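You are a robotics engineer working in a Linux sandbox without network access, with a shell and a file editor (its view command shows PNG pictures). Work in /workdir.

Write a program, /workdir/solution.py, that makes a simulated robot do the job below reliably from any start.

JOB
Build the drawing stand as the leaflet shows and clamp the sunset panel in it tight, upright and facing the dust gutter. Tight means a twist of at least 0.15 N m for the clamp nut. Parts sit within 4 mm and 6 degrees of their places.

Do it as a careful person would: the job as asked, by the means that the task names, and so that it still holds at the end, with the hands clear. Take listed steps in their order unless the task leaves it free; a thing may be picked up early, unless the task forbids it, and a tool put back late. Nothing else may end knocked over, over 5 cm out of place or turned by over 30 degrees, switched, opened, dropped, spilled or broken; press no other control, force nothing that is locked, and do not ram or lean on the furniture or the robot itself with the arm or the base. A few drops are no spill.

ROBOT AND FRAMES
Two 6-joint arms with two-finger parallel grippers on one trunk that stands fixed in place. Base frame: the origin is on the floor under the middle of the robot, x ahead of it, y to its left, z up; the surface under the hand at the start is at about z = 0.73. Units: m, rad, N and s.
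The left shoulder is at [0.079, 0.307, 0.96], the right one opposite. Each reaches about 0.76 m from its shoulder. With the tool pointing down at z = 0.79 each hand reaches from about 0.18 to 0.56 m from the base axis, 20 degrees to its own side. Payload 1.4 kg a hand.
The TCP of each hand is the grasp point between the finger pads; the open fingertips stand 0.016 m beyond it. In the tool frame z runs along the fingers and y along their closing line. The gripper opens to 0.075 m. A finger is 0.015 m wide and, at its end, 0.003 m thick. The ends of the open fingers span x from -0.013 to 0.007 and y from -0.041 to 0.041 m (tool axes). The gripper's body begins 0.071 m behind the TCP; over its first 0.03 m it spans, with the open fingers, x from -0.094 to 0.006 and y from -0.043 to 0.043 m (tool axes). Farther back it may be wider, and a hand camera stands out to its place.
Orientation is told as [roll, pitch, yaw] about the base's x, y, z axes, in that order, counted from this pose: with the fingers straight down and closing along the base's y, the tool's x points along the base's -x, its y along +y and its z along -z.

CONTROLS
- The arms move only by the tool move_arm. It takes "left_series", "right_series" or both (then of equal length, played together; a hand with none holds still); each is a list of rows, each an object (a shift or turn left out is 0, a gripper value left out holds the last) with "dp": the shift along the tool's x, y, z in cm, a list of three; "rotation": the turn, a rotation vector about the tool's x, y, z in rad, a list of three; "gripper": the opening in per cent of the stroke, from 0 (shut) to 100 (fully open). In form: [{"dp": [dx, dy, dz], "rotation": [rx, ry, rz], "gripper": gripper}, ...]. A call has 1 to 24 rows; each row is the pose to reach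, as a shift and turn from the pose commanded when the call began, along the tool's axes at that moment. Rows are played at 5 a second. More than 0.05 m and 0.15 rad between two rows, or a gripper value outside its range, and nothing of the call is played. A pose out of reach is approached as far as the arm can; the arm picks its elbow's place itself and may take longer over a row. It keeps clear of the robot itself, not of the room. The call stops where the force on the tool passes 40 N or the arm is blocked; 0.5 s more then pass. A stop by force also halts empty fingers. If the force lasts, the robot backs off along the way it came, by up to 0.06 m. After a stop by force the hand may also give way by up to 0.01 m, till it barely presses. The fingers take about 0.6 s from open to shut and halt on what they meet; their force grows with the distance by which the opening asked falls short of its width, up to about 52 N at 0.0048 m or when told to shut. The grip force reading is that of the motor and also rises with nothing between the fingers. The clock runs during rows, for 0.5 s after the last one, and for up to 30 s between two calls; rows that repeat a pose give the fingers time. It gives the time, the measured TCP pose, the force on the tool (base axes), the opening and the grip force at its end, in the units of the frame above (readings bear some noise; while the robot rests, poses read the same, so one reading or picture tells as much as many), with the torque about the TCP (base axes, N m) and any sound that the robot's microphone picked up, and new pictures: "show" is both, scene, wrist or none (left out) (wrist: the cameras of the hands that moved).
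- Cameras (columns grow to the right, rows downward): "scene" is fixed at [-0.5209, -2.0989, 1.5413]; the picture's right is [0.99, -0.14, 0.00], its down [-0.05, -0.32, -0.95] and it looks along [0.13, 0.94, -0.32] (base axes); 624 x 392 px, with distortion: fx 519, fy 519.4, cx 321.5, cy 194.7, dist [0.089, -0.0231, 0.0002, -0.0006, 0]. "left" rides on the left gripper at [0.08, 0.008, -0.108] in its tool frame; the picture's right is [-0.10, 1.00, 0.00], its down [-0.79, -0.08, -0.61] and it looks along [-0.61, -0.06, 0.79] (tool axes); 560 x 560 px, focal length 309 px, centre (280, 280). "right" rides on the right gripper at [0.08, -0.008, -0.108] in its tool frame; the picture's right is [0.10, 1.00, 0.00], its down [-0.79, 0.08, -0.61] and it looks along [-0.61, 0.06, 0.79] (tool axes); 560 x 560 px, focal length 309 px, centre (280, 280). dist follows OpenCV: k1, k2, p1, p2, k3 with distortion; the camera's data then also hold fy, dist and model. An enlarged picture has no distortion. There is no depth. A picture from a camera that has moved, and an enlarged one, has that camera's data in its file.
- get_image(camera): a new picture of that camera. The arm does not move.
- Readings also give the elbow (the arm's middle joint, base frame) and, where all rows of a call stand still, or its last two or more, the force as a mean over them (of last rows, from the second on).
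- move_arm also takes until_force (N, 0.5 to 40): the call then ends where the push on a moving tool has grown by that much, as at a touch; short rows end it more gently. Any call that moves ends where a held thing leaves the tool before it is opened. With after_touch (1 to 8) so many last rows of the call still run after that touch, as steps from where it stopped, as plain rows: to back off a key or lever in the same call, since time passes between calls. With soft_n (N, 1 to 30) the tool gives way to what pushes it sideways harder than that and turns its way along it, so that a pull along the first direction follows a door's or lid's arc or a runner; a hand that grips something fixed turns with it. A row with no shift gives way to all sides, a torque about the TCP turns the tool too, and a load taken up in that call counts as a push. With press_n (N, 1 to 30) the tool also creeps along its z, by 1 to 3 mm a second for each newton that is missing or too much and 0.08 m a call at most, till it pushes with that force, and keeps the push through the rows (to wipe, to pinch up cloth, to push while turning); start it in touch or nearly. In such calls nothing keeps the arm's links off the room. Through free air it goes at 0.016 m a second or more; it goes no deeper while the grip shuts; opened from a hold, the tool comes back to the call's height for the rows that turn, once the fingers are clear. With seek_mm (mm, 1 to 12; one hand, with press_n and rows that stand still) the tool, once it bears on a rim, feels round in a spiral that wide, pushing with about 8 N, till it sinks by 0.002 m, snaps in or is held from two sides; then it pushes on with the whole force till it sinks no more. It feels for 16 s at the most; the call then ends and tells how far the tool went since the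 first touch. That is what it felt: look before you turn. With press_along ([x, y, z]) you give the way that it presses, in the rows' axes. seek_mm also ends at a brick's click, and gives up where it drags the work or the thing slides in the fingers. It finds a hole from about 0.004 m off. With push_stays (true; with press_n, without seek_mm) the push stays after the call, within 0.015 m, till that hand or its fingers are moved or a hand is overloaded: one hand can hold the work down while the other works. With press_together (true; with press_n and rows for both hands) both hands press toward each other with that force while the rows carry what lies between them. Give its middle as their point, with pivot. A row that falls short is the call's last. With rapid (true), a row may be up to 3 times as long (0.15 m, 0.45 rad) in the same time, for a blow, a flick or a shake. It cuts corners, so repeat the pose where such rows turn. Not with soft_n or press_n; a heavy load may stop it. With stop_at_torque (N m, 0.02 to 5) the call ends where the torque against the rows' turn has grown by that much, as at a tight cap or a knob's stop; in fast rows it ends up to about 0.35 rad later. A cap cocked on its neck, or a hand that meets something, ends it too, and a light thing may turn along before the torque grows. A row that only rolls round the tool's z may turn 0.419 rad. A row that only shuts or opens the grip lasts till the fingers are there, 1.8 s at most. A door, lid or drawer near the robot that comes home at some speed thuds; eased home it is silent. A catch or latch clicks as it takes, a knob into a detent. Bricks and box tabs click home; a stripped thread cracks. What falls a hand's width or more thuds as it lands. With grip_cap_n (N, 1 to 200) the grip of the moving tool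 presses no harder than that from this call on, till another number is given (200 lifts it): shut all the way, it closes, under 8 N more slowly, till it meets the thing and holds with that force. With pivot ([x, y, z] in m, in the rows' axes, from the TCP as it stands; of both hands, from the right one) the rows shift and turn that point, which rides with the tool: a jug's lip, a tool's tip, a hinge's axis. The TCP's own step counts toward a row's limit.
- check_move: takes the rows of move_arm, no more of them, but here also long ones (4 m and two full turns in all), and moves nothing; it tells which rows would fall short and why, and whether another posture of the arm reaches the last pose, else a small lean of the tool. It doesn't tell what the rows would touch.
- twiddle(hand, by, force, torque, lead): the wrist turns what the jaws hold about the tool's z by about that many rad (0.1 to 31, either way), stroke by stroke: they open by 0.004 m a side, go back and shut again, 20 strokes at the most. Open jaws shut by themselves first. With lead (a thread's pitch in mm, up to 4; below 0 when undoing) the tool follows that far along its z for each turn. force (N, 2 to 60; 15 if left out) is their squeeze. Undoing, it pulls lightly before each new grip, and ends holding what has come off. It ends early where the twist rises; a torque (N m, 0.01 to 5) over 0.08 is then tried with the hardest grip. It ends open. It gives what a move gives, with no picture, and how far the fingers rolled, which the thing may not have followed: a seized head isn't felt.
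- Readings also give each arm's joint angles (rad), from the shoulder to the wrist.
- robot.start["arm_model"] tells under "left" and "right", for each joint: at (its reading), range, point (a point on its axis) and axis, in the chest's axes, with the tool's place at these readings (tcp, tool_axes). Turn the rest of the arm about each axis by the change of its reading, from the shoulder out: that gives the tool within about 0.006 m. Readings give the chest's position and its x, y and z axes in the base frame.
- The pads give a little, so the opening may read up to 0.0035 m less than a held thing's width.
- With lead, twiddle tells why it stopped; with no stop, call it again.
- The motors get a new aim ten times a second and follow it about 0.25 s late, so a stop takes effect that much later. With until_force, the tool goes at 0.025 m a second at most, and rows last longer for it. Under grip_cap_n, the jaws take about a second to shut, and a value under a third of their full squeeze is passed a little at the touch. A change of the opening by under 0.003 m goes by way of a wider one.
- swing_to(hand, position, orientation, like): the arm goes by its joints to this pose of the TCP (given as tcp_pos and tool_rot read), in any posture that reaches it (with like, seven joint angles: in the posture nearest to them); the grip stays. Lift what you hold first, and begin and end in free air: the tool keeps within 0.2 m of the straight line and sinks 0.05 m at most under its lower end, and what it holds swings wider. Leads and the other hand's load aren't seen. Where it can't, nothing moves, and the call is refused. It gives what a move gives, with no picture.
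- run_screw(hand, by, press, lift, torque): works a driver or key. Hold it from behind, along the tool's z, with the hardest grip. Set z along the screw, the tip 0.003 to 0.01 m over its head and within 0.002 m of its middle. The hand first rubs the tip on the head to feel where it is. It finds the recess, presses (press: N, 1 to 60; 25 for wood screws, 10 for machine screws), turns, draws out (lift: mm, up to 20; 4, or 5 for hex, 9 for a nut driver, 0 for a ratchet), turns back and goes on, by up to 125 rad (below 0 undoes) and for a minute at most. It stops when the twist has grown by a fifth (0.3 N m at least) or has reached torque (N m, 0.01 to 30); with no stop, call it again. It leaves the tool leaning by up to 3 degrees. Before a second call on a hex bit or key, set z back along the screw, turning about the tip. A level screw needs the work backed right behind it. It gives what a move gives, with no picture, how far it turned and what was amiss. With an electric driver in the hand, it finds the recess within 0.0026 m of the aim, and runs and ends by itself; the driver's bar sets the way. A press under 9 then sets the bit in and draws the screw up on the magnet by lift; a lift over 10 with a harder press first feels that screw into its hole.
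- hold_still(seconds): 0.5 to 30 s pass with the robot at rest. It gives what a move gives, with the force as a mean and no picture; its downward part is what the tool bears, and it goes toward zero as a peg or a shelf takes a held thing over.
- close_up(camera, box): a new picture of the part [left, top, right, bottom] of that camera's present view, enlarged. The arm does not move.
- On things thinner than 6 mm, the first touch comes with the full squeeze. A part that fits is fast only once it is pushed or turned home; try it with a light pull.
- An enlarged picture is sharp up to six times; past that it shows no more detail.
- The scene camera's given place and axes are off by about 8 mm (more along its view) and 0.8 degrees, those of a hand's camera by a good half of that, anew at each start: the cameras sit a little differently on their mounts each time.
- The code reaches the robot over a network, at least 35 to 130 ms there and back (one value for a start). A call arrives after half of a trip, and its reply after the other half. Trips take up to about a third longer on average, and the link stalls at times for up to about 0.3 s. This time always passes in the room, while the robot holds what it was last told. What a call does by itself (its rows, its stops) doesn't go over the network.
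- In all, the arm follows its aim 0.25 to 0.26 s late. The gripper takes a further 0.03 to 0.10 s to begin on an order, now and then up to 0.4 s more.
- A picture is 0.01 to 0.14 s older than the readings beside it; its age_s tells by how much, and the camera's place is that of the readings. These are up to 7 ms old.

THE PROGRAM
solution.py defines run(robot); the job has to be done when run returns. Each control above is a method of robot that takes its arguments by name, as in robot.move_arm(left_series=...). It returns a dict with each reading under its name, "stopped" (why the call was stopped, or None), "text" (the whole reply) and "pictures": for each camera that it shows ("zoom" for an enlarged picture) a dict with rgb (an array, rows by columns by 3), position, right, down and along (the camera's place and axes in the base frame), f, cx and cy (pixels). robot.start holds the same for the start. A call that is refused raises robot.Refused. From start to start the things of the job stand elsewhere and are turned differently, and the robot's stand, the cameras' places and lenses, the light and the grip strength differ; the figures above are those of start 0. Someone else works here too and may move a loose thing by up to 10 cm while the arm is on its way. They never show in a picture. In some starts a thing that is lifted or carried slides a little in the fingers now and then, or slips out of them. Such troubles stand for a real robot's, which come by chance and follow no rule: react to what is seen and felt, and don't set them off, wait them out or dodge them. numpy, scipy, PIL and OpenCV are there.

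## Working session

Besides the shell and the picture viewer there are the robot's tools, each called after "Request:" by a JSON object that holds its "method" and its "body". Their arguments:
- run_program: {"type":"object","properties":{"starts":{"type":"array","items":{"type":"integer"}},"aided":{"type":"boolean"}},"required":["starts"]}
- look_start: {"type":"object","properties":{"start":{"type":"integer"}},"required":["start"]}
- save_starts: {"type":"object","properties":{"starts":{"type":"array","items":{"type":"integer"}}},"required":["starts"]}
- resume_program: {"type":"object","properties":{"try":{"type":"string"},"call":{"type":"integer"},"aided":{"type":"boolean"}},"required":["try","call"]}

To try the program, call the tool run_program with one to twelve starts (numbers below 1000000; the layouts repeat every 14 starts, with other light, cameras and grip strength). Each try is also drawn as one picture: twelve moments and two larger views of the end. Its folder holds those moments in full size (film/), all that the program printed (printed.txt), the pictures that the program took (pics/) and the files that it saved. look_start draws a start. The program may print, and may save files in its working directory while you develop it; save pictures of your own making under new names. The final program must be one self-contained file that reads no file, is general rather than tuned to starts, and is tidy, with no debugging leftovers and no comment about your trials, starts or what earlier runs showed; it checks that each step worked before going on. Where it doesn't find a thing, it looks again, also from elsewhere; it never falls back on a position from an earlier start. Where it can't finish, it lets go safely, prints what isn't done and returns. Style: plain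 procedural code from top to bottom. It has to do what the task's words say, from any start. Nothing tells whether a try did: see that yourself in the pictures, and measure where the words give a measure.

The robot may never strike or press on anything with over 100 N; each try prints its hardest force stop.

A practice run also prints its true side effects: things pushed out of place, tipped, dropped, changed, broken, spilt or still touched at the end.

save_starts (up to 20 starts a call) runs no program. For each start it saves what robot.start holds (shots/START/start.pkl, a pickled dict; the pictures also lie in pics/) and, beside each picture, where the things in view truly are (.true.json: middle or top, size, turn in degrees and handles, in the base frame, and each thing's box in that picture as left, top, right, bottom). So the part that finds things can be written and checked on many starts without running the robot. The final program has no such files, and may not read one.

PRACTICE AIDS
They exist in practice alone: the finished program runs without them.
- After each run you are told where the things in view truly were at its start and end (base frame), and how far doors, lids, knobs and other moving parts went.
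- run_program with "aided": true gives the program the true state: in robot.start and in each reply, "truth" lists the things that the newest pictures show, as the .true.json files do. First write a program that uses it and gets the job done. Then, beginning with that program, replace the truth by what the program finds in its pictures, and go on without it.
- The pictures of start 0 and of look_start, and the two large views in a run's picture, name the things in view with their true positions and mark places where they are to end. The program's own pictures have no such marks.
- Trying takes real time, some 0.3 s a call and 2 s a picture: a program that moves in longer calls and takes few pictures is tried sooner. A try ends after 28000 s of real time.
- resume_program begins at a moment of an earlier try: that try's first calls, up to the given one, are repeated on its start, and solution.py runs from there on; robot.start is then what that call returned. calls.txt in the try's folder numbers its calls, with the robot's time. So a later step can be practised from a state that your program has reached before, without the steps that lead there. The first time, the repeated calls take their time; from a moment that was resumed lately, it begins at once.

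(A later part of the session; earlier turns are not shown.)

```bash
cd /workdir; cat src/p7_grasp.py src/p7z_topple.py
```

```text
# ---------------------------------------------------------------- taking things and putting them down

def grips_at(point, closing, width, depths, cost=0.0):
    """Tool poses in a thing's frame that pinch it at a point (mm) from all round, closing along the y axis of `closing`."""
    about, depth, flip = (v.ravel() for v in np.meshgrid(np.radians(np.arange(0, 360, 5)), depths, (0, PI)))
    tools = frame(np.array(point) * MM) @ closing @ turn(Z, flip) @ turn(Y, about) @ DOWN @ shift(z=(depth - 16) * MM)
    return [SimpleNamespace(tool=T, width=width * MM, cost=cost + 0.06 * (max(depths) - d)) for T, d in zip(tools, depth)]


def grip_table(fitting, fetching, upright=0.6, let_go_by=0.012):
    """Grips as arrays: those by which a part can be fitted, then those by which it can only be fetched or turned over.

    `upright` is the cost of a radian between the fingers and the part's own downward direction.
    """
    grips = fitting + fetching
    tools, widths, fits = np.array([g.tool for g in grips]), np.array([g.width for g in grips]), np.arange(len(grips)) < len(fitting)
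    costs = [g.cost for g in grips] + np.where(fits, upright * np.arccos(np.clip(-tools[:, 2, 2], -1, 1)), 3.2)
    return SimpleNamespace(tools=tools, widths=widths, costs=costs, fitting=np.flatnonzero(fits),
                           openings=widths + np.where(fits, let_go_by, 0.0035))


BY_X, BY_Y, BY_Z = turn(Z, PI / 2), np.eye(4), turn(X, PI / 2)
GRIPS = {
    "post": grip_table([g for s in (-1, 1) for g in grips_at((0, 0, 85 * s), BY_X, 18, (6, 7), 1.2)
                        + [g for z in (64, 45, 25) for g in grips_at((0, 0, z * s), BY_X, 26, (5, 7), z / 200)]],
                       [g for x in (-5, 5) for z in (-30, 30) for g in grips_at((x, 0, z), BY_Y, 18, [0])], 0),
    "ledge": grip_table([g for x in (0, -15, 15, -30, 30, -44, 44) for g in grips_at((x, 0, 16), BY_Y, 36, (5, 10), abs(x) / 100)],
                        [g for x in (-25, 0, 25) for y in (-9, 9) for g in grips_at((x, y, 12), BY_Z, 24, [0], abs(x) / 100)]
                        + [g for x in (-25, 0, 25) for g in grips_at((x, 0, 8), BY_Y, 36, [0], abs(x) / 100)]),
    "gutter": grip_table([g for x in (0, -25, 25, -55, 55) for g in grips_at((x, 0, 14), BY_Y, 34, (4, 7), abs(x) / 60)],
                         [g for x in (-45, 0, 45) for y in (-9, 9) for g in grips_at((x, y, 10), BY_Z, 20, [0], abs(x) / 100)]
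                         + [g for x in (-45, 0, 45) for g in grips_at((x, 0, 7), BY_Y, 34, [0], abs(x) / 100)], let_go_by=0.007),
    "rail": grip_table([g for x in (0, -20, 20, -40, 40) for g in grips_at((x, 0, 14), BY_Y, 22, (5, 10), abs(x) / 60)],
                       [g for a in range(6) for g in grips_at((0, 0, 38), turn(Z, a * PI / 6), 5, (5, 10))]
                       + [g for x in (-25, 25) for y in (-3, 3) for g in grips_at((x, y, 11), BY_Z, 22, [0])]),
    "panel": grip_table([g for x in (-80, 80) for z in (55, 70, 85, 100) for g in grips_at((x, 0, z), BY_Y, 6, (5, 8))], [], 0, -0.0025),
    "clamp": grip_table([g for y in (0, -12, 12) for g in grips_at((0, y, 17), BY_X, 50, (6, 10), abs(y) / 40)]
                        + [g for x in (0, -12, 12) for g in grips_at((x, 0, 15), BY_Y, 53, (6, 10), abs(x) / 40)],
                        grips_at((0, 0, 10), BY_Y, 53, [3])),
    "nut": grip_table([g for a in range(12) for g in grips_at((0, 0, 9), turn(Z, a * PI / 12), 27, (4, 6))],
                      [g for a in range(6) for g in grips_at((0, 0, 6), turn(Z, a * PI / 6), 27, [2])]),
}
# The hand may come at a light thing askew (about the vertical, and leaning sideways): it turns as the fingers shut.
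SKEWS = np.array(list(itertools.product((0, -0.15, 0.15, -0.3, 0.3, -0.45, 0.45), (0, -0.15, 0.15, -0.3, 0.3))))
PANEL_SKEWS = np.array([(s * swivel, 0) for swivel in np.arange(0, 0.66, 0.05) for s in (-1, 1)])
# A part that is let go at the first of these leans comes to lie on its underside, at the next ones on its side.
LEANS = (0, 0.35, 0.45, 0.7, PI / 2, 1.8, 1.92, 2.0, 2.08, PI)
IN_HAND = [0.002, 0.001, 0.002, 0.02, 0.04, 0.02]
NUDGED = np.array([0.002, 0.002, 0.0002, 0.002, 0.002, 0.015])
JUST_PUT = [0.003, 0.003, 0.001, 0.01, 0.01, 0.03]
ROUGHLY = np.array([0.004, 0.004, 0.003, 0.05, 0.05, 0.04])


def backed_off(tools, distance, towards=(0, 0, 1)):
    """The same tool poses, drawn back between this direction and along the fingers, but not along their closing line."""
    way = towards - tools[..., :3, 2] - (tools[..., :3, 1] @ towards)[..., None] * tools[..., :3, 1]
    return frame(distance * way / norm(way, axis=-1, keepdims=True).clip(0.1)) @ tools


def withdraw(w, hand, distance, pace=0.01, opening=None, towards=(0, 0, 1)):
    """Draw the hand back, as far as the arm can."""
    joints, room = joints_for(hand, backed_off(tool_pose(hand), np.linspace(0, distance, 4)[1:, None], towards))
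    go_through(w, hand, joints[:max(np.cumprod(room > -0.02).sum(), 1)], pace, opening=opening)


def reach_cost(hand, *stages):
    """The cost of nearing a joint's limit, for tool poses given stage by stage; infinite where out of reach."""
    room = np.min([reach(hand, tools)[2] for tools in stages], 0)
    return np.where(room > 0.02, 6 * np.maximum(0.15 - room, 0), np.inf)


def touch_cost(w, hand, costs, openings, without, *stages):
    """Add to finite costs that of coming near anything with the open hand; infinite where it would touch."""
    costs, around = costs.copy(), solids(w, without)
    fingers = len(finger_balls(0))
    for tools, opening in itertools.product(stages, np.unique(openings)):
        chosen = np.isfinite(costs) & (openings == opening)
        if chosen.any():
            balls = arm_balls(hand, reach(hand, tools[chosen])[0], min(opening, STROKE))
            arm_gap, finger_gap = gap_to(balls[:, :-fingers], around), gap_to(balls[:, -fingers:], around)
            costs[chosen] += np.where(np.minimum(arm_gap, finger_gap) > 0.0012, (130 * np.maximum(0.012 - arm_gap, 0)) ** 2, np.inf)
    return costs


def ways_to_take(w, hand, thing, T, chosen, skews):
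    """For each chosen grip on a thing at T: the least cost of taking it so, the tool pose, and the opening.

    Grips like those that were tried before cost a little more.
    """
    grips = GRIPS[thing.kind]
    square = T @ grips.tools[chosen]
    own_costs = grips.costs[chosen].copy()
    for tried in (grips.tools[move.grip] for move in thing.moves if move.hand is hand):
        own_costs += 0.3 * np.exp(-norm(untwist(inv(tried) @ grips.tools[chosen]) / np.repeat([0.03, 0.4], 3), axis=1) ** 2)
    ways = SimpleNamespace(costs=np.full(len(square), np.inf), tools=square.copy(), openings=np.zeros(len(square)))
    for swivel, lean in skews:
        if 4 * abs(swivel) + 6 * abs(lean) > ways.costs.min(initial=np.inf) + 0.7:
            continue
        tips = frame((square @ shift(z=0.01))[:, :3, 3])
        tools = shift(z=0.02 * abs(lean)) @ tips @ turn(Z, swivel) @ inv(tips) @ square
        tools = tools @ shift(z=0.01) @ turn(X, lean) @ shift(z=-0.01)
        effort = own_costs + 4 * abs(swivel) + 6 * abs(lean) + reach_cost(hand, tools, backed_off(tools, 0.05))
        for play_room, extra in ((0.024, 0), (0.012, 0.5)):
            openings = grips.widths[chosen] * (1 + swivel ** 2) + play_room + 0.02 * abs(swivel)
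            costs = np.where((effort + extra < ways.costs) & (tools[:, 2, 2] < 0), effort + extra, np.inf)
            costs = touch_cost(w, hand, costs, openings, (), tools, backed_off(tools, 0.02), backed_off(tools, 0.05))
            better = costs < ways.costs
            ways.costs[better], ways.tools[better], ways.openings[better] = costs[better], tools[better], openings[better]
    return ways


def cost_to_put(w, hand, thing, T, chosen, height):
    """The cost, for each chosen grip, of lowering a thing to T from this height and letting go.

    It is better if the hand's own camera has the thing's foot in view, and not from straight above.
    """
    grips = GRIPS[thing.kind]
    tools = T @ grips.tools[chosen]
    stages = tools, shift(z=height) @ tools, backed_off(tools, 0.03)
    cameras = tools @ hand.mount
    sight = [*T[:2, 3], corners(thing, T)[:, 2].min()] - cameras[:, :3, 3]
    sight /= norm(sight, axis=1)[:, None]
    blind = ((sight * cameras[:, :3, 2]).sum(1) < 0.79) | (sight[:, 2] < -0.95)
    return touch_cost(w, hand, reach_cost(hand, *stages) + 0.4 * blind, grips.openings[chosen], [thing.name], *stages)


def outline_gap(thing, poses, T, bounds):
    """How far, seen from above, a thing at each of these poses stays from a box at T."""
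    ours = corners(thing, poses)[..., :2]
    theirs = apply(T, np.array(list(itertools.product(*bounds))))[:, :2]
    axes = np.concatenate([poses[:, :2, :3], np.broadcast_to(T[:2, :3], (len(poses), 2, 3))], 2) + 1e-9
    axes = axes / norm(axes, axis=1, keepdims=True)
    a, b = ours @ axes, theirs @ axes
    return np.maximum(a.min(1) - b.max(1), b.min(1) - a.max(1)).max(1)


def free_room(w, thing, poses):
    """How far, seen from above, a thing at each of these poses stays from all other things."""
    around = [(place_of(t), t.shape.bounds) for t in known(w) if t is not thing and t.kind != "board"]
    around += [(place_of(w.things["board"]), box) for box in NEIGHBOURS]
    return np.min([outline_gap(thing, poses, *other) for other in around], 0)


def resting_places(w, thing, lying):
    """Where a thing can lie like this on the table or the board, clear of the others and of the site. The panel rests in its block."""
    board, base = w.things["board"], w.things["base"]
    if thing.kind == "panel":
        return slots(w)
    x, y, yaw = (v.ravel() for v in np.meshgrid(np.arange(0.25, 0.54, 0.035), np.arange(-0.54, 0.5, 0.045), np.arange(12) * PI / 6))
    poses = shift(x, y, TABLE_Z) @ turn(Z, yaw) @ lying
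    on_board = apply(inv(place_of(board)), corners(thing, poses))
    on_board = ((abs(on_board[..., 0]) < 0.36) & (on_board[..., 1] > 0.01)).all(1)
    poses[on_board, 2, 3] += BOARD_Z - TABLE_Z
    flat = on_board | (outline_gap(thing, poses, place_of(board), board.shape.bounds) > 0.012)
    room = np.minimum(free_room(w, thing, poses), outline_gap(thing, poses, building_site(w), base.shape.bounds) - 0.01)
    return poses[flat & (room > 0.025)]


def best_move(takes, put_costs, chosen, goal):
    """The cheapest pairing of taking and putting, given both for each hand."""
    moves = []
    for (hand, ways), costs, indices in zip(takes, put_costs, chosen):
        if len(indices):
            k = np.argmin(ways.costs[indices] + costs)
            grip = indices[k]
            moves.append(SimpleNamespace(hand=hand, grip=grip, tool=ways.tools[grip], opening=ways.openings[grip],
                                         cost=ways.costs[grip] + costs[k], goal=goal))
    return min(moves, key=lambda move: move.cost, default=SimpleNamespace(cost=np.inf))


def all_takes(w, thing):
    if has_toppled(thing):
        return [(hand, ways_to_scoop(w, hand, place_of(thing), slice(None))) for hand in w.hands]
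    skews = PANEL_SKEWS if thing.kind == "panel" else SKEWS
    return [(hand, ways_to_take(w, hand, thing, place_of(thing), slice(None), skews)) for hand in w.hands]


def ways_to_lay(thing):
    """How a thing may hang over level ground when it is let go, the most upright first."""
    return [lying for lean in LEANS for lying in tipped(thing, lean)]


def plan_stop(w, thing, takes, lying, near, final_costs):
    """The best move that lays a thing down like this near a pose, counting the cost, by hand and grip, of fitting it from there."""
    grips, places, best = GRIPS[thing.kind], resting_places(w, thing, lying), SimpleNamespace(cost=np.inf)
    balls = np.array([moved_balls(T, np.r_[ARM_BALLS[6], finger_balls(width)]) for T, width in zip(lying @ grips.tools, grips.openings)])
    take_costs = [np.where((balls[..., 2] - balls[..., 3]).min(1) > 0.0012, ways.costs, np.inf) for _, ways in takes]
    takeable, onward = ([np.argsort(c)[:min(count, np.isfinite(c).sum())] for c in costs]
                        for count, costs in ((40, take_costs), (30, final_costs + grips.costs)))

    def rough(choices, costs):
        by_hand = [reach_cost(hand, places[:, None] @ grips.tools[k[::3]]) + c[k[::3]]
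                   for hand, k, c in zip(w.hands, choices, costs)]
        return np.concatenate(by_hand, 1).min(1, initial=20)

    distance = norm(places[:, :2, 3] - near[:2, 3], axis=1)
    guess = distance + 2 * rough(takeable, take_costs) + rough(onward, final_costs + grips.costs)
    for k in np.argsort(guess + w.random.random(len(guess)) * 0.3)[:25]:
        costs = [cost_to_put(w, hand, thing, places[k], indices, 0.04) for hand, indices in zip(w.hands, takeable)]
        move = best_move(takes, costs, takeable, places[k])
        later = [ways_to_take(w, hand, thing, places[k], indices, SKEWS[:1]).costs + costs[indices]
                 for hand, indices, costs in zip(w.hands, onward, final_costs)]
        move.cost, move.seat = move.cost + 1.5 + distance[k] + np.concatenate(later).min(initial=20), None
        best = min(best, move, key=lambda m: m.cost)
    return best


def plan_aside(w, thing):
    """A move that lays a thing on a free place, the right way up or as nearly so as a hand can turn it."""
    takes, no_fitting = all_takes(w, thing), np.full((2, len(GRIPS[thing.kind].costs)), np.inf)
    for lying in ways_to_lay(thing):
        move = plan_stop(w, thing, takes, lying, place_of(thing), no_fitting)
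        if np.isfinite(move.cost):
            return move
    raise Failed(f"no hand can take the {thing.name} where it lies")


def plan_move(w, thing):
    """How to bring a part to its seat: at once, or by way of a resting place (then the move's `seat` is None)."""
    fit, parent = JOINTS[thing.name], place_of(parent_of(w, thing))
    grips, takes, goal = GRIPS[thing.kind], all_takes(w, thing), parent @ fit.seat
    best, final_costs = SimpleNamespace(cost=np.inf, goal=goal), np.full((2, len(grips.costs)), np.inf)
    for symmetry in SYMMETRIES[thing.kind]:
        costs = [cost_to_put(w, hand, thing, goal @ symmetry, grips.fitting, fit.hover) for hand in w.hands]
        final_costs[:, grips.fitting] = np.minimum(final_costs[:, grips.fitting], costs)
        best = min(best, best_move(takes, costs, [grips.fitting] * 2, goal @ symmetry), key=lambda move: move.cost)
    best.seat = inv(parent) @ best.goal
    if best.cost > 2.5 and thing.kind != "panel":
        best = min(best, plan_stop(w, thing, takes, tipped(thing, 0)[0], goal, final_costs), key=lambda move: move.cost)
    if not np.isfinite(best.cost):
        raise Failed(f"no hand can bring the {thing.name} from where it is to the stand")
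    return best


def drawn_into_reach(hand, T, grip):
    """The posture that grips the panel squarely once its side edge has been drawn round as little as is needed."""
    hinge = frame((T @ shift(-grip[0, 3]))[:3, 3])
    tools = hinge @ turn(Z, 0.6 * PANEL_SKEWS[:, 0]) @ inv(hinge) @ T @ grip
    costs = reach_cost(hand, tools, shift(z=0.035) @ tools) + 10 * abs(PANEL_SKEWS[:, 0])
    if not np.isfinite(costs.min()):
        raise Failed("the panel is too far away")
    return postures_for(hand, tools[costs.argmin()])


def take(w, thing, move):
    """Close a hand on a thing as planned, looking on the way, and lift it. Gives False if a new plan is needed."""
    hand, grips = move.hand, GRIPS[thing.kind]
    aim = inv(place_of(thing)) @ move.tool
    thing.moves.append(move)
    park(w, other_hand(w, hand))
    travel(w, hand, postures_for(hand, backed_off(move.tool, 0.05)), STROKE)
    if thing.fell and lies_otherwise(w, hand, thing):
        return False
    for distance in (0.02, 0):
        add_doubt(w, thing, NUDGED)
        if not look(w, hand, thing) and not look_from_afar(w, other_hand(w, hand), thing):
            raise Failed(f"the {thing.name} is not where it was")
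        glide(w, hand, backed_off(place_of(thing) @ aim, distance), 0.008, distance == 0, move.opening)
    if has_toppled(thing):
        for tool, opening in zip(scoop_stages(place_of(thing), grips.tools[move.grip], place_of(thing) @ aim), (move.opening, 0.02)):
            glide(w, hand, shift(z=-0.001) @ tool, 0.004, True, opening)
    elif thing.kind == "panel":
        go_through(w, hand, [drawn_into_reach(hand, place_of(thing), grips.tools[move.grip])], 0.004, True, 0.022)
    set_grip(w, hand, 0)
    if abs(hand.width - grips.widths[move.grip] + 0.001) > 0.004:
        withdraw(w, hand, 0.04, 0.005, move.opening)
        raise Failed(f"the fingers missed the {thing.name}")
    assume(w, thing, hand, tool_pose(hand) @ inv(grips.tools[move.grip]), IN_HAND, tool_pose(hand))
    if thing.kind == "panel":
        glide(w, hand, shift(z=0.035) @ tool_pose(hand), 0.01)
    else:
        withdraw(w, hand, 0.05)
    if not look(w, hand, thing):
        loosen(w, thing, 0.5)
    return True


def gripped_end(hand, thing):
    """Towards which end (-1 or 1) of a thing's x axis the hand is."""
    return math.copysign(1, (inv(place_of(thing)) @ tool_pose(hand))[0, 3])


def let_go(w, hand, thing):
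    """Open the fingers and draw them clear: upwards, or sideways off the panel's edge."""
    set_grip(w, hand, max(GRIPS[thing.kind].openings[thing.moves[-1].grip], 0.0072))
    outward = gripped_end(hand, thing) * place_of(thing)[:3, 0]
    withdraw(w, hand, 0.04, towards=outward if thing.kind == "panel" else (0, 0, 1))


def put_down(w, thing, goal):
    """Lay a held thing down. One that leans is set firmly on its edge, and falls over that when it is let go."""
    hand, leans = thing.carrier, lean_of(thing, goal) > 0.3
    travel(w, hand, postures_for(hand, shift(z=0.035) @ goal @ inv(thing.pose)))
    look(w, hand, thing)
    glide(w, hand, shift(z=-0.001 if leans else 0.001) @ goal @ inv(thing.pose), 0.006)
    assume(w, thing, None, goal, JUST_PUT)
    if leans:
        note_fall(w, thing)
    let_go(w, hand, thing)
    if not leans:
        look(w, hand, thing)


def put_aside(w, thing):
    """Lay a held thing on the nearest free place that its grip allows."""
    hand = thing.carrier
    for lying in ways_to_lay(thing):
        places = resting_places(w, thing, lying)
        costs = reach_cost(hand, places @ inv(thing.pose)) + norm(places[:, :3, 3] - middle(thing), axis=1)
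        for place in places[np.argsort(costs)[:60]]:
            if np.isfinite(cost_to_put(w, hand, thing, place, [thing.moves[-1].grip], 0.04)[0]):
                put_down(w, thing, place)
                return
    raise Failed(f"there is no place to lay the {thing.name} down")


# ---------------------------------------------------------------- picking up a toppled panel

# Ways to reach under the side edge of a fallen panel: the fingers' slant to it, how far under it a tip passes, the opening.
SCOOPS = ((0.1, 0.009, 0.026), (0.25, 0.008, 0.04), (0.4, 0.009, 0.034), (0.38, 0.0045, 0.055), (0.38, 0.003, 0.055),
          (0.55, 0.01, 0.036), (0.5, 0.004, 0.055))
# Spots near the panel's corners by which it can be drawn along.
DRAG_SPOTS = np.array(list(itertools.product((-72, 72), [0], (18, 145)))) * MM


def scoop_stages(T, grips, tools):
    """From tool poses beside a toppled panel: those with a finger under its edge, and those with that edge raised into the grip."""
    end, slant = np.sign(grips[..., 0, 3]), untwist(inv(T) @ tools @ inv(grips))[..., 5]
    return T @ shift(-0.026 * end) @ inv(T) @ tools, T @ shift(-0.09 * end) @ turn(Z, slant) @ shift(0.09 * end) @ grips


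def ways_to_scoop(w, hand, T, chosen):
    """For each chosen grip on a panel that lies or leans at T: the least cost of getting it, the first tool pose, the opening."""
    grips, own_costs = GRIPS["panel"].tools[chosen], GRIPS["panel"].costs[chosen]
    end, up = np.sign(grips[:, 0, 3]), np.sign(T[2, 1])
    ways = SimpleNamespace(costs=np.full(len(grips), np.inf), tools=grips.copy(), openings=np.zeros(len(grips)))
    for rank, (slant, under, opening) in enumerate(SCOOPS):
        tips = shift(0.102 * end, -up * (0.003 + under), (grips @ shift(z=0.016))[:, 2, 3]) @ turn(Z, slant * end * up)
        tools = T @ tips @ frame(rotation=grips[:, :3, :3]) @ shift(0, up * grips[:, 1, 1] * opening / 2, -0.016)
        stages = backed_off(tools, 0.05), tools, *scoop_stages(T, grips, tools)
        costs = own_costs + 0.3 * rank + reach_cost(hand, *stages)
        costs[(costs > ways.costs) | (grips[:, 0, 2] * end > -0.7)] = np.inf
        costs = touch_cost(w, hand, costs, np.full(len(grips), opening), ["panel"], *stages)
        better = costs < ways.costs
        ways.costs[better], ways.tools[better], ways.openings[better] = costs[better], tools[better], opening
    return ways


def scoop_counts(w, panel, poses):
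    """By how many grips the panel can be scooped up at each of these poses and then be fitted."""
    fit, fitting, counts = JOINTS["panel"], GRIPS["panel"].fitting, np.zeros(len(poses))
    for hand in w.hands:
        chosen = np.isfinite(cost_to_put(w, hand, panel, place_of(parent_of(w, panel)) @ fit.seat, fitting, fit.hover))
        if chosen.any():
            counts += [np.isfinite(ways_to_scoop(w, hand, T, chosen).costs).sum() for T in poses]
    return counts


def overhang(w, panel):
    """A free place near the panel where it would lie flat with a side edge jutting out from the drawing board."""
    x, y, yaw = (v.ravel() for v in np.meshgrid(np.arange(-0.26, 0.35, 0.05), (0.04, 0.1), (-1.5, -1.1, -0.7, 0.7, 1.1, 1.5)))
    flat = turn(X, math.copysign(PI / 2, panel.pose[2, 1])) @ shift(z=-0.0815)
    poses = place_of(w.things["board"]) @ shift(x, y, 0.012) @ turn(Z, yaw) @ flat
    poses = poses[free_room(w, panel, poses) > -0.05]
    counts, crowding = scoop_counts(w, panel, poses), (0.005 - free_room(w, panel, poses)).clip(0)
    if not counts.any():
        raise Failed("no finger can get under the panel")
    return poses[np.argmin(pose_distance(panel, poses, panel.pose) + 8 * crowding + 0.5 / np.sqrt(counts + 0.001))]


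def trailing(panel, spot, way):
    """The panel's poses as it swings round behind a spot of it that is drawn along a way."""
    poses = [panel.pose]
    for here, there in zip(way, way[1:]):
        arm, step = (poses[-1][:3, :3] @ (spot - panel.shape.bounds.mean(1))) * [1, 1, 0], (there - here) * [1, 1, 0]
        poses.append(frame(here + step) @ turn(Z, np.cross(arm, step)[2] / (arm @ arm + 0.012)) @ frame(-here) @ poses[-1])
    return np.array(poses)


def plan_drag(w, panel):
    """The hand, its poses and the panel's for drawing one low corner to where it belongs at the overhang."""
    goal, board, best = overhang(w, panel), w.things["board"], SimpleNamespace(cost=np.inf)
    yaw, tilt = (v.ravel() for v in np.meshgrid(np.arange(12) * PI / 6, (0.2, 0.4, 0.6, 0.8, -0.5)))
    for spot, hand in itertools.product(DRAG_SPOTS, w.hands):
        way = np.linspace(apply(panel.pose, spot)[0], apply(goal, spot)[0], 40)
        poses, height = trailing(panel, spot, way), way[0, 2] - BOARD_Z
        outside = box_distance(apply(inv(board.pose), way)[:, :2], board.shape.boxes[:, :2])
        way[:, 2] = np.interp(outside, (0, 0.02), (BOARD_Z, TABLE_Z)) + 0.006
        tools = frame(way)[:, None] @ turn(Z, yaw) @ turn(Y, -tilt) @ DOWN @ shift(-0.001 - 0.005 * np.sign(tilt), 0, -0.0155)
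        stages = *tools[::3], *shift(z=0.05) @ tools[[0, -1]]
        left_over = pose_distance(panel, poses[-1], goal) - min(free_room(w, panel, poses).min(), 0)
        costs = tilt ** 2 + reach_cost(hand, *stages) + 20 * left_over + 200 * height
        costs = touch_cost(w, hand, costs, np.zeros(len(costs)), ["panel", "board"], *stages)
        if costs.min() < best.cost:
            best = SimpleNamespace(cost=costs.min(), hand=hand, tools=tools[:, costs.argmin()], poses=poses)
    if not np.isfinite(best.cost):
        raise Failed("no hand can reach the fallen panel")
    return best


def drag_panel(w, panel):
    """Bring the panel nearer to an overhang with the fingertips, and have it looked for anew."""
    drag = plan_drag(w, panel)
    hand, tools = drag.hand, drag.tools
    park(w, other_hand(w, hand))
    travel(w, hand, postures_for(hand, shift(z=0.05) @ tools[0]), 0.004)
    look(w, hand, panel)
    glide(w, hand, shift(z=0.008) @ tools[0], 0.008)
    push = np.interp(np.arange(len(tools) + 6), (0, 4), (0, 4))
    press_through(w, hand, bearing(hand, np.r_[[tools[0]] * 6, tools], [0, 0, 0.016], push))
    relax(w, hand)
    assume(w, panel, None, drag.poses[-1], ROUGHLY)
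    note_fall(w, panel)
    glide(w, hand, shift(z=0.05) @ tools[-1], 0.008)
```

```bash
cd /workdir; cat src/p8_build.py; cat src/q2_job.py
```

```text
# ---------------------------------------------------------------- the stand

def building_site(w):
    """On the table before the drawing board, the gutter's recess towards the robot: there the hands reach every step."""
    board = place_of(w.things["board"])
    edge = board[:3, 3] + board[:3, 0] * (-0.1 - board[1, 3]) / board[1, 0]
    return shift(min(edge[0] - 0.072, 0.325), -0.1, TABLE_Z) @ turn(Z, heading(board))


def peg_grip(base_pose, peg, yaw, tilt):
    """Tool poses that pinch one of the base's pegs (-1 or 1) with the fingertips."""
    spot = base_pose @ shift(0.08 * peg, 0.005, 0.0375)
    return spot @ turn(Z, yaw) @ turn(Y, -tilt) @ DOWN @ shift(-0.001 - 0.003 * tilt, 0, -0.0105)


def on_site(w):
    base, board = w.things["base"], w.things["board"]
    off = untwist(inv(building_site(w)) @ base.pose)
    return norm(off[:2]) < 0.02 and abs(off[5]) < 0.12 and outline_gap(base, base.pose[None], board.pose, board.shape.bounds) > 0


def carry_way(w, A, B):
    """The base's poses as it is lifted at A, carried no higher than the other parts demand, and lowered at B."""
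    balls, around = thing_balls(w.things["base"]), solids(w, ["base"])
    balls[:, 2] = np.minimum(balls[:, 2], 0.03)
    for height in (0.757, 0.78, 0.8):
        over = [shift(*T[:2, 3], height) @ turn(Z, heading(T)) for T in (A, B)]
        if gap_to(moved_balls(between(*over, 30), balls), around).min() > 0.012:
            return np.array([A, over[0], *between(*over, 5), B])
    return None


def plan_carry(w, start, goal):
    """How to carry the base: the way, the cost, and for each hand its peg, its yaws along the way and its tilt."""
    best, way = SimpleNamespace(cost=np.inf), carry_way(w, start, goal)
    yaw, roll, tilt = (v.ravel() for v in np.meshgrid(np.arange(18) * PI / 9, (-1.2, -0.6, 0, 0.6, 1.2), (0, 0.25, 0.5, 0.7)))
    yaws = yaw + np.array([0, 0, 0.2, 0.4, 0.6, 0.8, 1, 1])[:, None] * roll
    for left_peg in (-1, 1):
        if way is None or (way[:, 1, 0] * left_peg).min() < -0.45:
            continue
        options = []
        for hand in w.hands:
            tools = peg_grip(way[:, None], left_peg * hand.side, yaws, tilt)
            costs = reach_cost(hand, *tools, shift(z=0.03) @ tools[0], shift(z=0.04) @ tools[-1]) + 0.3 * abs(roll) + 1.5 * tilt
            costs = touch_cost(w, hand, costs, np.full(len(costs), 0.02), ["base"], *tools[[0, 1, 3, 5, 7]])
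            cheapest = np.argsort(costs)[:25]
            balls = arm_balls(hand, reach(hand, tools[:, cheapest])[0], 0)[..., :-len(finger_balls(0)), :]
            options.append((cheapest, costs[cheapest], balls))
        (lefts, left_costs, left_balls), (rights, right_costs, right_balls) = options
        gap = np.min([gap_between(a[:, None], b) for a, b in zip(left_balls, right_balls)], 0)
        total = left_costs[:, None] + right_costs + np.where(gap > ARMS_GAP, 60 * np.maximum(0.04 - gap, 0), np.inf)
        i, j = np.unravel_index(total.argmin(), total.shape)
        cost = total[i, j] + 15 * (way[1, 2, 3] - TABLE_Z)
        if cost < best.cost:
            holds = [(left_peg * hand.side, yaws[:, k], tilt[k]) for hand, k in zip(w.hands, (lefts[i], rights[j]))]
            best = SimpleNamespace(cost=cost, way=way, holds=holds)
    return best


def plan_base_move(w):
    """The carry to the building site or, where the hands have to take a new hold, to a stop on the way there."""
    base, site = w.things["base"], building_site(w)
    best = plan_carry(w, base.pose, site)
    if best.cost < 3.5:
        return best
    x, y, yaw = (v.ravel() for v in np.meshgrid(np.arange(0.32, 0.45, 0.03), np.arange(-0.08, 0.1, 0.04), np.arange(24) * PI / 12))
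    stops = rested(w, base, shift(x, y, TABLE_Z) @ turn(Z, yaw))
    turns = abs(wrap(yaw - [[heading(base.pose)], [heading(site)]]))
    order = np.argsort(10 * np.hypot(x - 0.33, y) + (turns ** 2).sum(0) + w.random.random(len(x)))
    for count, stop in enumerate(stops[order][free_room(w, base, stops[order]) > 0.012][:120]):
        if count > 12 and best.cost < 4 + 0.05 * count:
            break
        first = plan_carry(w, base.pose, stop)
        if first.cost + 1 < best.cost:
            first.cost += 0.5 + plan_carry(w, stop, site).cost
            best = min(best, first, key=lambda carry: carry.cost)
    if not np.isfinite(best.cost):
        raise Failed("the hands cannot bring the base to the building site")
    return best


def move_both(w, poses, pace, opening=None):
    """Take both tools together, in straight pieces, through their lists of poses."""
    poses = [[aimed_pose(hand), *way] for hand, way in zip(w.hands, poses)]
    rows = [[], []]
    for k in range(1, len(poses[0])):
        steps = np.array([untwist(inv(way[k - 1]) @ way[k]) for way in poses])
        count = int(max(norm(steps[:, :3], axis=1).max(), norm(steps[:, 3:], axis=1).max() / 5) / pace) + 1
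        for own, hand, way in zip(rows, w.hands, poses):
            own += list(postures_for(hand, between(way[k - 1], way[k], count)))
    return play(w, list(zip(w.hands, rows)), opening)


def unwind(w, tools):
    """Fingers that have rolled round the pegs hold the base askew: roll them back till the pegs are where these tool poses have them."""
    pegs = frame((tools @ shift(0.001, 0, 0.0105))[:, :3, 3])
    for _ in range(3):
        lags = [heading(tool_pose(hand) @ inv(T)) for hand, T in zip(w.hands, tools)]
        if max(map(abs, lags)) < 0.02:
            break
        tools = pegs @ turn(Z, 1.3 * np.array(lags)) @ inv(pegs) @ tools
        move_both(w, tools[:, None], 0.006)
    return tools


def carry_base(w, carry):
    """Pinch a peg of the base with each hand and carry it. If a peg slips out, put it down there and then."""
    base, goal = w.things["base"], carry.way[-1]

    def grips(way):
        return np.array([peg_grip(way, peg, yaws, tilt) for peg, yaws, tilt in carry.holds])

    for hand in w.hands:
        park(w, hand)
    for hand, tools in zip(w.hands, grips(base.pose)):
        travel(w, hand, postures_for(hand, shift(z=0.03) @ tools[0]), 0.03)
    add_doubt(w, base, NUDGED)
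    if not all([look(w, hand, base) for hand in w.hands]):
        raise Failed("the base is not where it was")
    ways = grips(np.array([base.pose, *carry.way[1:-1], shift(z=0.003 + 0.04 * norm(goal[:2, 2])) @ goal]))
    stopped = move_both(w, ways[:, :1], 0.006) or move_both(w, ways[:, :1], 0.006, 0)
    for stage, pace in ((slice(1, 2), 0.008), (slice(2, -1), 0.015)):
        stopped = stopped or min(hand.width for hand in w.hands) < 0.001 or move_both(w, ways[:, stage], pace)
    tools = np.array([tool_pose(hand) for hand in w.hands])
    if stopped:
        tools[:, 2, 3] = np.minimum(tools[:, 2, 3], ways[:, 0, 2, 3] + 0.006)
    else:
        tools = frame((ways[:, -1] - ways[:, -2])[:, :3, 3]) @ unwind(w, ways[:, -2])
    move_both(w, tools[:, None], 0.003)
    move_both(w, [[tool_pose(hand)] for hand in w.hands], 0.006)
    move_both(w, [[aimed_pose(hand)] for hand in w.hands], 0.006, 0.03)
    move_both(w, shift(z=0.04) @ tools[:, None], 0.015)
    if stopped:
        goal = carry.way[norm(ways[0][:, :2, 3] - tools[0, :2, 3], axis=1).argmin()]
        assume(w, base, None, shift(*goal[:2, 3], BOARD_Z) @ turn(Z, heading(goal)), [0.02, 0.02, 0.005, 0.05, 0.05, 0.2])
        raise Failed("the hands lost their hold on the base")
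    assume(w, base, None, goal, [0.004, 0.004, 0.003, 0.04, 0.04, 0.04])
    if not any([look(w, hand, base) for hand in w.hands]):
        raise Failed("the base did not arrive")
    if on_site(w):
        flat = shift(*base.pose[:2, 3], TABLE_Z) @ turn(Z, heading(base.pose))
        assume(w, base, None, flat, [0.002, 0.002, 0.0005, 0.002, 0.002, 0.01])


def place_base(w):
    """One move towards having the base on the building site: a part out of its way, or the base itself."""
    base, site = w.things["base"], building_site(w)
    for thing in known(w):
        if thing.kind in GRIPS and outline_gap(base, site[None], place_of(thing), thing.shape.bounds) < 0.012:
            move = plan_aside(w, thing)
            if take(w, thing, move):
                put_down(w, thing, move.goal)
            return
    carry_base(w, plan_base_move(w))


# ---------------------------------------------------------------- the job

MOST_MOVES, MOST_TROUBLES = 80, 16


def loose_parts(w):
    """The parts that are not known to sit in their seats, in the leaflet's order."""
    return [w.things[name] for name in JOINTS if not w.things[name].sits]


def next_move(w):
    """Do the next thing that the job needs."""
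    loose = loose_parts(w)
    if any(thing.carrier is None and thing.trust <= 0 for thing in w.things.values()):
        survey(w)
    elif loose and not is_hand(loose[0].carrier) and seems_seated(w, loose[0]):
        check_seat(w, loose[0])
    elif len(loose) == len(JOINTS) and not on_site(w):
        place_base(w)
    elif loose:
        add_part(w, loose[0])
    else:
        tighten(w)


def empty_hands(w):
    for hand in w.hands:
        if held_by(w, hand):
            put_aside(w, held_by(w, hand))
        elif hand.width < 0.003:
            set_grip(w, hand, 0.01)


def attempt(step, w, *arguments):
    """Do a step and tell whether it went well."""
    try:
        step(w, *arguments)
    except (Failed, w.robot.Refused, IndexError, ValueError) as trouble:
        print("Trouble:", trouble)
        return False
    return True


def run(robot):
    w, troubles = new_world(robot), 0
    for _ in range(MOST_MOVES):
        if w.nut_twist >= TIGHT or troubles >= MOST_TROUBLES:
            break
        if not attempt(next_move, w):
            troubles += 1
            if w.things["base"].trust > 0 and not is_hand(w.things["panel"].carrier):
                attempt(empty_hands, w)
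            troubles += 0 if attempt(survey, w) else 3
    attempt(empty_hands, w)
    for hand in w.hands:
        attempt(park, w, hand)
    if w.nut_twist >= TIGHT:
        print(f"The stand is built and the panel is clamped; the nut took {w.nut_twist:.2f} N m.")
    else:
        print("Not done:", *(f"the {part.name} is not in its place;" for part in loose_parts(w)), "the nut is not tight.")
```

```bash
cd /workdir; cat src/p9_fit.py
```

```text
# ---------------------------------------------------------------- fitting the parts

def joint(parent, seat, entry, clear=20):
    """A part's seat on its parent, how far above it the two first meet, and how much higher it hangs clear (mm)."""
    return SimpleNamespace(parent=parent, seat=frame(np.array(seat) * MM), entry=entry * MM, hover=(entry + clear) * MM)


def filled_in(*stages):
    """Columns of numbers that run evenly from stage to stage. Each stage begins with the number of its row."""
    rows, *columns = np.transpose(stages)
    return np.array([np.interp(np.arange(rows[-1] + 1), rows, column) for column in columns])


JOINTS = {"post 1": joint("base", (-70, 40, 105), 20),
          "post 2": joint("base", (70, 40, 105), 20),
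          "ledge": joint("base", (0, 12, 30), 14),
          "gutter": joint("base", (0, -35, 25.2), 4.8),
          "rail": joint("base", (0, 40, 180), 20, 28),
          "panel": joint("ledge", (0, 10, 8.5), 15.5),
          "clamp": joint("rail", (0, -7.6, 10), 25, 35),
          "nut": joint("rail", (0, 0, 38), 9, 25)}
# Ways into a seat: how far the leading point is drawn towards the hand, sways to and fro, and is over the rim (mm);
# how far the part leans to the front (rad), and how hard it is pushed down (N).
# The panel's leading corner sways until it catches in the groove, and is then drawn to the groove's end.
STRAIGHT_IN = filled_in((0, 0, 0, 2.5, 0, 0), (4, 0, 0, -0.2, 0, 0.8), (9, 0, 0, -0.8, 0, 2), (19, 0, 0, -1.5, 0, 2),
                        (23, 0, 0, -4, 0, 1.6))
CORNER_FIRST = filled_in((0, -4, 0, 4.5, 0.14, 0), (2, -4, 5.5, 4, 0.14, 0), (56, -4, 5.5, -2.5, 0.14, 0),
                         (60, -4, 0, -3.5, 0.05, 0), (68, 4, 0, -4, 0, 0), (71, 4, 0, -5, 0, 1))
MOST_DROOP = 0.09
SEATED = np.array([0.0004, 0.0004, 0.0002, 0.003, 0.003, 0.006])


def parent_of(w, thing):
    return w.things[JOINTS[thing.name].parent]


def seat_of(w, thing):
    """Where the thing belongs in its parent's frame, turned (if it is symmetric) the way nearest to how it is now."""
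    seats = JOINTS[thing.name].seat @ SYMMETRIES[thing.kind]
    return seats[norm(untwist(inv(place_of(thing)) @ place_of(parent_of(w, thing)) @ seats)[:, 3:], axis=1).argmin()]


def meeting_points(thing, seat):
    """Points, in the thing's frame, where it meets its parent: the lowest, if it comes aslant."""
    if thing.kind in ("clamp", "nut"):
        return apply(inv(seat), JOINTS["nut"].seat[:3, 3] + 0.008 * np.array([[1, 0, 0], [-1, 0, 0]]))
    heights = corners(thing, seat)[:, 2]
    return corners(thing, np.eye(4))[heights < heights.min() + 0.001]


def seat_miss(w, thing, seat):
    """How far these points are from their places, in the parent's axes."""
    points = meeting_points(thing, seat)
    return apply(inv(place_of(parent_of(w, thing))) @ place_of(thing), points) - apply(seat, points)


def above_seat(w, thing, seat, height, front=0.0):
    """The tool pose that holds the thing this high above its seat."""
    return place_of(parent_of(w, thing)) @ shift(0, -front, height) @ seat @ inv(thing.pose)


def mouth(thing, seat):
    """The middle of where the thing first meets its parent, in the parent's frame."""
    return apply(seat, meeting_points(thing, seat)).mean(0) + [0, 0, JOINTS[thing.name].entry]


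def watch_joint(w, hand, thing):
    """Bring a free hand's camera to where it sees the thing meet the stand."""
    parent = parent_of(w, thing)
    mates = [w.things["post 1"], w.things["post 2"]] if thing.kind == "rail" else [parent]
    return go_to_see(w, hand, apply(place_of(parent), mouth(thing, JOINTS[thing.name].seat))[0], [thing, *mates])


def look_from_both(w, hand, thing):
    """Look at the thing and the stand with the hand that fits it and, enlarged, with the other one."""
    parent, base = parent_of(w, thing), w.things["base"]
    around = apply(place_of(parent), mouth(thing, JOINTS[thing.name].seat) + 0.06 * np.r_[np.eye(3), -np.eye(3)])
    seen = [look(w, hand, thing, parent, base),
            look(w, other_hand(w, hand), thing, parent, base, zoom_on=np.r_[corners(thing), around])]
    return any(seen) and min(parent.trust, base.trust) > 0


def droop(thing):
    """How far (rad) the free end of a held panel has swung down in the fingers."""
    grip = GRIPS[thing.kind].tools[thing.moves[-1].grip]
    return (grip @ thing.pose)[2, 0] * np.sign(grip[0, 3]) if thing.kind == "panel" else 0.0


def level_panel(w, panel, seat):
    """Push a drooping panel level again on the ledge's top, in front of the groove. The wrist yields, so it turns farther."""
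    hand, grip = panel.carrier, GRIPS["panel"].tools[panel.moves[-1].grip]
    level = frame((inv(panel.pose) @ shift(z=0.008))[:3, 3], grip[:3, :3]) @ shift(z=-0.008)
    tool = place_of(parent_of(w, panel)) @ shift(0, -0.01, JOINTS["panel"].entry + 0.003) @ aslant(panel, seat, -0.13) @ level
    travel(w, hand, postures_for(hand, shift(z=0.035 + 0.18 * droop(panel)) @ tool))
    look(w, hand, panel, w.things["base"])
    play(w, [(hand, evenly(hand, postures_for(hand, straight(tool_pose(hand), tool)), 0.003))])
    assume(w, panel, hand, tool_pose(hand) @ inv(level), IN_HAND, tool_pose(hand))
    glide(w, hand, shift(z=0.04) @ tool, 0.005)


def bring_over_seat(w, thing, seat):
    hand, fit = thing.carrier, JOINTS[thing.name]
    front = 0.04 if thing.kind in ("ledge", "panel") else 0
    if droop(thing) > MOST_DROOP:
        level_panel(w, thing, seat)
    travel(w, hand, postures_for(hand, above_seat(w, thing, seat, fit.hover, front)))
    loosen(w, thing, 0.3)
    allow_for_nudges(w)
    look(w, hand, thing, w.things["base"])
    if thing.kind == "panel":
        loosen(w, thing, 0.6)
        look_from_afar(w, other_hand(w, hand), thing)
    if droop(thing) > MOST_DROOP:
        raise Failed("the panel has swung down in the fingers")
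    glide(w, hand, above_seat(w, thing, seat, fit.hover - 0.008), 0.008, True)
    watch_joint(w, other_hand(w, hand), thing)
    look_from_both(w, hand, thing)


def line_up(w, thing, seat, start):
    """Look and correct until the thing hangs at `start`, in its parent's frame."""
    hand = thing.carrier
    for _ in range(4):
        points = apply(thing.pose, meeting_points(thing, seat))
        settle(w, hand, above_seat(w, thing, start, 0), points, 0.0008)
        loosen(w, thing, 0.04)
        seen = look_from_both(w, hand, thing)
        if seen and abs(apply(tool_pose(hand) - above_seat(w, thing, start, 0), points)).max() < 0.0013:
            return
        if not seen:
            watch_joint(w, other_hand(w, hand), thing)
    if not seen:
        w.things["base"].trust = min(w.things["base"].trust, parent_of(w, thing).trust)
        raise Failed(f"the pictures do not show the {thing.name} over its seat")


def enter(w, thing, seat):
    """Line a part up over its seat and feel the way past the rim."""
    hand, point = thing.carrier, meeting_points(thing, seat).mean(0)
    drawn, sway, height, lean, push = CORNER_FIRST if thing.kind == "panel" else STRAIGHT_IN
    way = shift(gripped_end(hand, thing) * drawn * MM, -sway * (np.sin(np.arange(len(sway)) * PI / 4) + 0.25) * MM, height * MM)
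    way = way @ frame(mouth(thing, seat)) @ turn(X, lean) @ frame(rotation=seat[:3, :3]) @ frame(-point)
    line_up(w, thing, seat, way[0])
    press_through(w, hand, bearing(hand, above_seat(w, thing, way, 0), apply(thing.pose, point)[0], push))


def has_entered(w, thing, seat):
    miss = seat_miss(w, thing, seat)
    return miss[:, 2].mean() < JOINTS[thing.name].entry - 0.0012 and abs(miss[:, :2]).max() < 0.007


def slide_home(w, thing, seat):
    """Slide a part down in short steps until it stops."""
    hand, point = thing.carrier, apply(thing.pose, meeting_points(thing, seat)).mean(0)
    relax(w, hand)
    while True:
        x, y, height = seat_miss(w, thing, seat).mean(0)
        heights = np.linspace(height, max(height - 0.005, min(height, 0) - 0.001), 5)
        press_through(w, hand, bearing(hand, above_seat(w, thing, shift(0.8 * x, 0.8 * y) @ seat, heights), point, 1.5))
        if heights[-1] < 0 or seat_miss(w, thing, seat)[:, 2].mean() > height - 0.0025:
            return


def allow_for_nudges(w):
    """The stand may have been shifted on the table, and its parts within their play."""
    add_doubt(w, w.things["base"], 0.5 * NUDGED)
    for part in known(w):
        if part.sits:
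            add_doubt(w, part, SEATED * ([3, 3, 1, 3, 2, 1] if part.kind in ("post", "rail") else 1))


def look_at_joint(w, thing):
    """Look again after a push."""
    loosen(w, thing, 0.15)
    allow_for_nudges(w)
    look_from_both(w, thing.carrier, thing)


def aslant(panel, seat, angle):
    """The panel's seat with its free end raised by this angle."""
    end = gripped_end(panel.carrier, panel)
    corner = shift(end * panel.shape.bounds[0, 1])
    return seat @ corner @ turn(Y, end * angle) @ inv(corner)


def put_into_seat(w, thing, seat):
    """Lower a part into its seat. Where it sticks on the rim, lift it and aim a little to the other side.

    The panel leads with its gripped corner, which is kept against the groove's end until the other one is in.
    """
    hand, offset = thing.carrier, np.zeros(2)
    slanted = aslant(thing, seat, 0.08) if thing.kind == "panel" else seat
    for count in range(7):
        enter(w, thing, shift(*offset) @ slanted)
        if not has_entered(w, thing, slanted):
            look_at_joint(w, thing)
        for angle in (0.08, 0.04) if thing.kind == "panel" and has_entered(w, thing, slanted) else ():
            slide_home(w, thing, shift(0.008 * gripped_end(hand, thing)) @ aslant(thing, seat, angle))
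        for near_enough in (0.0022, 0.003, 0.004):
            if has_entered(w, thing, slanted):
                slide_home(w, thing, seat)
                look_at_joint(w, thing)
                if seat_miss(w, thing, seat)[:, 2].max() < near_enough:
                    return
        offset = np.clip(offset - seat_miss(w, thing, slanted)[:, :2].mean(0), -0.003, 0.003) / 2 + w.random.normal(0, 0.0005, 2)
        offset[0] *= thing.kind != "panel"
        relax(w, hand)
        rise = max(JOINTS[thing.name].entry - seat_miss(w, thing, seat)[:, 2].min(), 0) + 0.005
        press_through(w, hand, postures_for(hand, shift(z=np.linspace(0, rise, 8)) @ tool_pose(hand)))
        if count % 2:
            watch_joint(w, other_hand(w, hand), thing)
    raise Failed(f"the {thing.name} does not go into its seat")


def ease_gutter_in(w, gutter, seat):
    """Let the light gutter find its shallow recess by its own weight.

    It is set down a little behind and beside its place, nudged forward by a finger, and drawn along to the recess's end.
    """
    hand, base, held = gutter.carrier, w.things["base"], inv(gutter.pose)
    beside, loose = -gripped_end(hand, gutter) * seat[0, 0], GRIPS["gutter"].widths[0] + 0.004

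    def move(*stages):
        x, y, z = filled_in(*stages) * MM
        press_through(w, hand, joints_for(hand, place_of(base) @ shift(beside * x, y, z) @ seat @ held)[0])

    line_up(w, gutter, seat, shift(0.006 * beside, 0.002, 0.0075) @ seat)
    move((0, 6, 2, 7.5), (3, 6, 2, 4.5))
    assume(w, gutter, base, place_of(base) @ seat, JUST_PUT)
    set_grip(w, hand, loose)
    move((0, 6, 2, 4.5), (2, 6, 0, 2), (9, 6, -7, 2), (11, 6, -7, 2), (15, 6, -0.5, 2))
    set_grip(w, hand, 0)
    move((0, 6, -0.5, 2), (9, -6.5, 0, 2), (11, -6.5, 0, 2))
    relax(w, hand)
    set_grip(w, hand, loose)
    move((0, -1, 0, 2), (4, -1, 5, 2), (10, -1, -5, 2), (14, -1, 0, 2))


def fit_part(w, thing, seat):
    """Put a held part into its seat and let go."""
    hand, parent = thing.carrier, parent_of(w, thing)
    bring_over_seat(w, thing, seat)
    if thing.kind == "gutter":
        ease_gutter_in(w, thing, seat)
    else:
        put_into_seat(w, thing, seat)
    doubt = [0.003, 0.002, 0.0015, 0.05, 0.015, 0.015] if thing.kind == "gutter" else 4 * SEATED
    assume(w, thing, parent, place_of(parent) @ JOINTS[thing.name].seat, doubt)
    let_go(w, hand, thing)
    if thing.kind == "post":
        set_grip(w, hand, STROKE)


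def seems_seated(w, thing):
    miss = seat_miss(w, thing, seat_of(w, thing))
    return abs(miss).max() < 0.008 and miss[:, 2].max() < (0.0024 if thing.kind == "gutter" else 0.004)


def square_up(w):
    """Take the parts that sit to be just where their seats are, whatever stray edges in the pictures made of them."""
    for part in (w.things[name] for name in JOINTS if w.things[name].sits):
        parent, lean = parent_of(w, part), [1, 1, 1, 15, 15, 1] if part.kind == "panel" else 1
        assume(w, part, parent, place_of(parent) @ JOINTS[part.name].seat, lean * SEATED, place_of(part))


def check_seat(w, thing):
    """Look, if need be from several places, whether a part that was let go sits where it belongs."""
    hand = thing.moves[-1].hand
    allow_for_nudges(w)
    for count in range(3):
        if count:
            watch_joint(w, other_hand(w, hand), thing)
        seen = look_from_both(w, hand, thing)
        if seems_seated(w, thing) and (seen or count and thing.trust > 0.3):
            thing.sits = True
            square_up(w)
            return
    assume(w, thing, None, place_of(thing), JUST_PUT)
    thing.fell |= not seen
    raise Failed(f"the {thing.name} did not stay in its seat")


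def add_part(w, thing):
    """One move towards having a part in its seat: the right way up, to where it can be gripped better, or into the seat."""
    plan = plan_aside if has_tumbled(thing) else plan_move
    square_up(w)
    if has_toppled(thing) and not scoop_counts(w, thing, [thing.pose])[0]:
        drag_panel(w, thing)
    elif is_hand(thing.carrier) or take(w, thing, plan(w, thing)):
        move = thing.moves[-1]
        if move.seat is None:
            put_down(w, thing, move.goal)
        else:
            fit_part(w, thing, move.seat)
```

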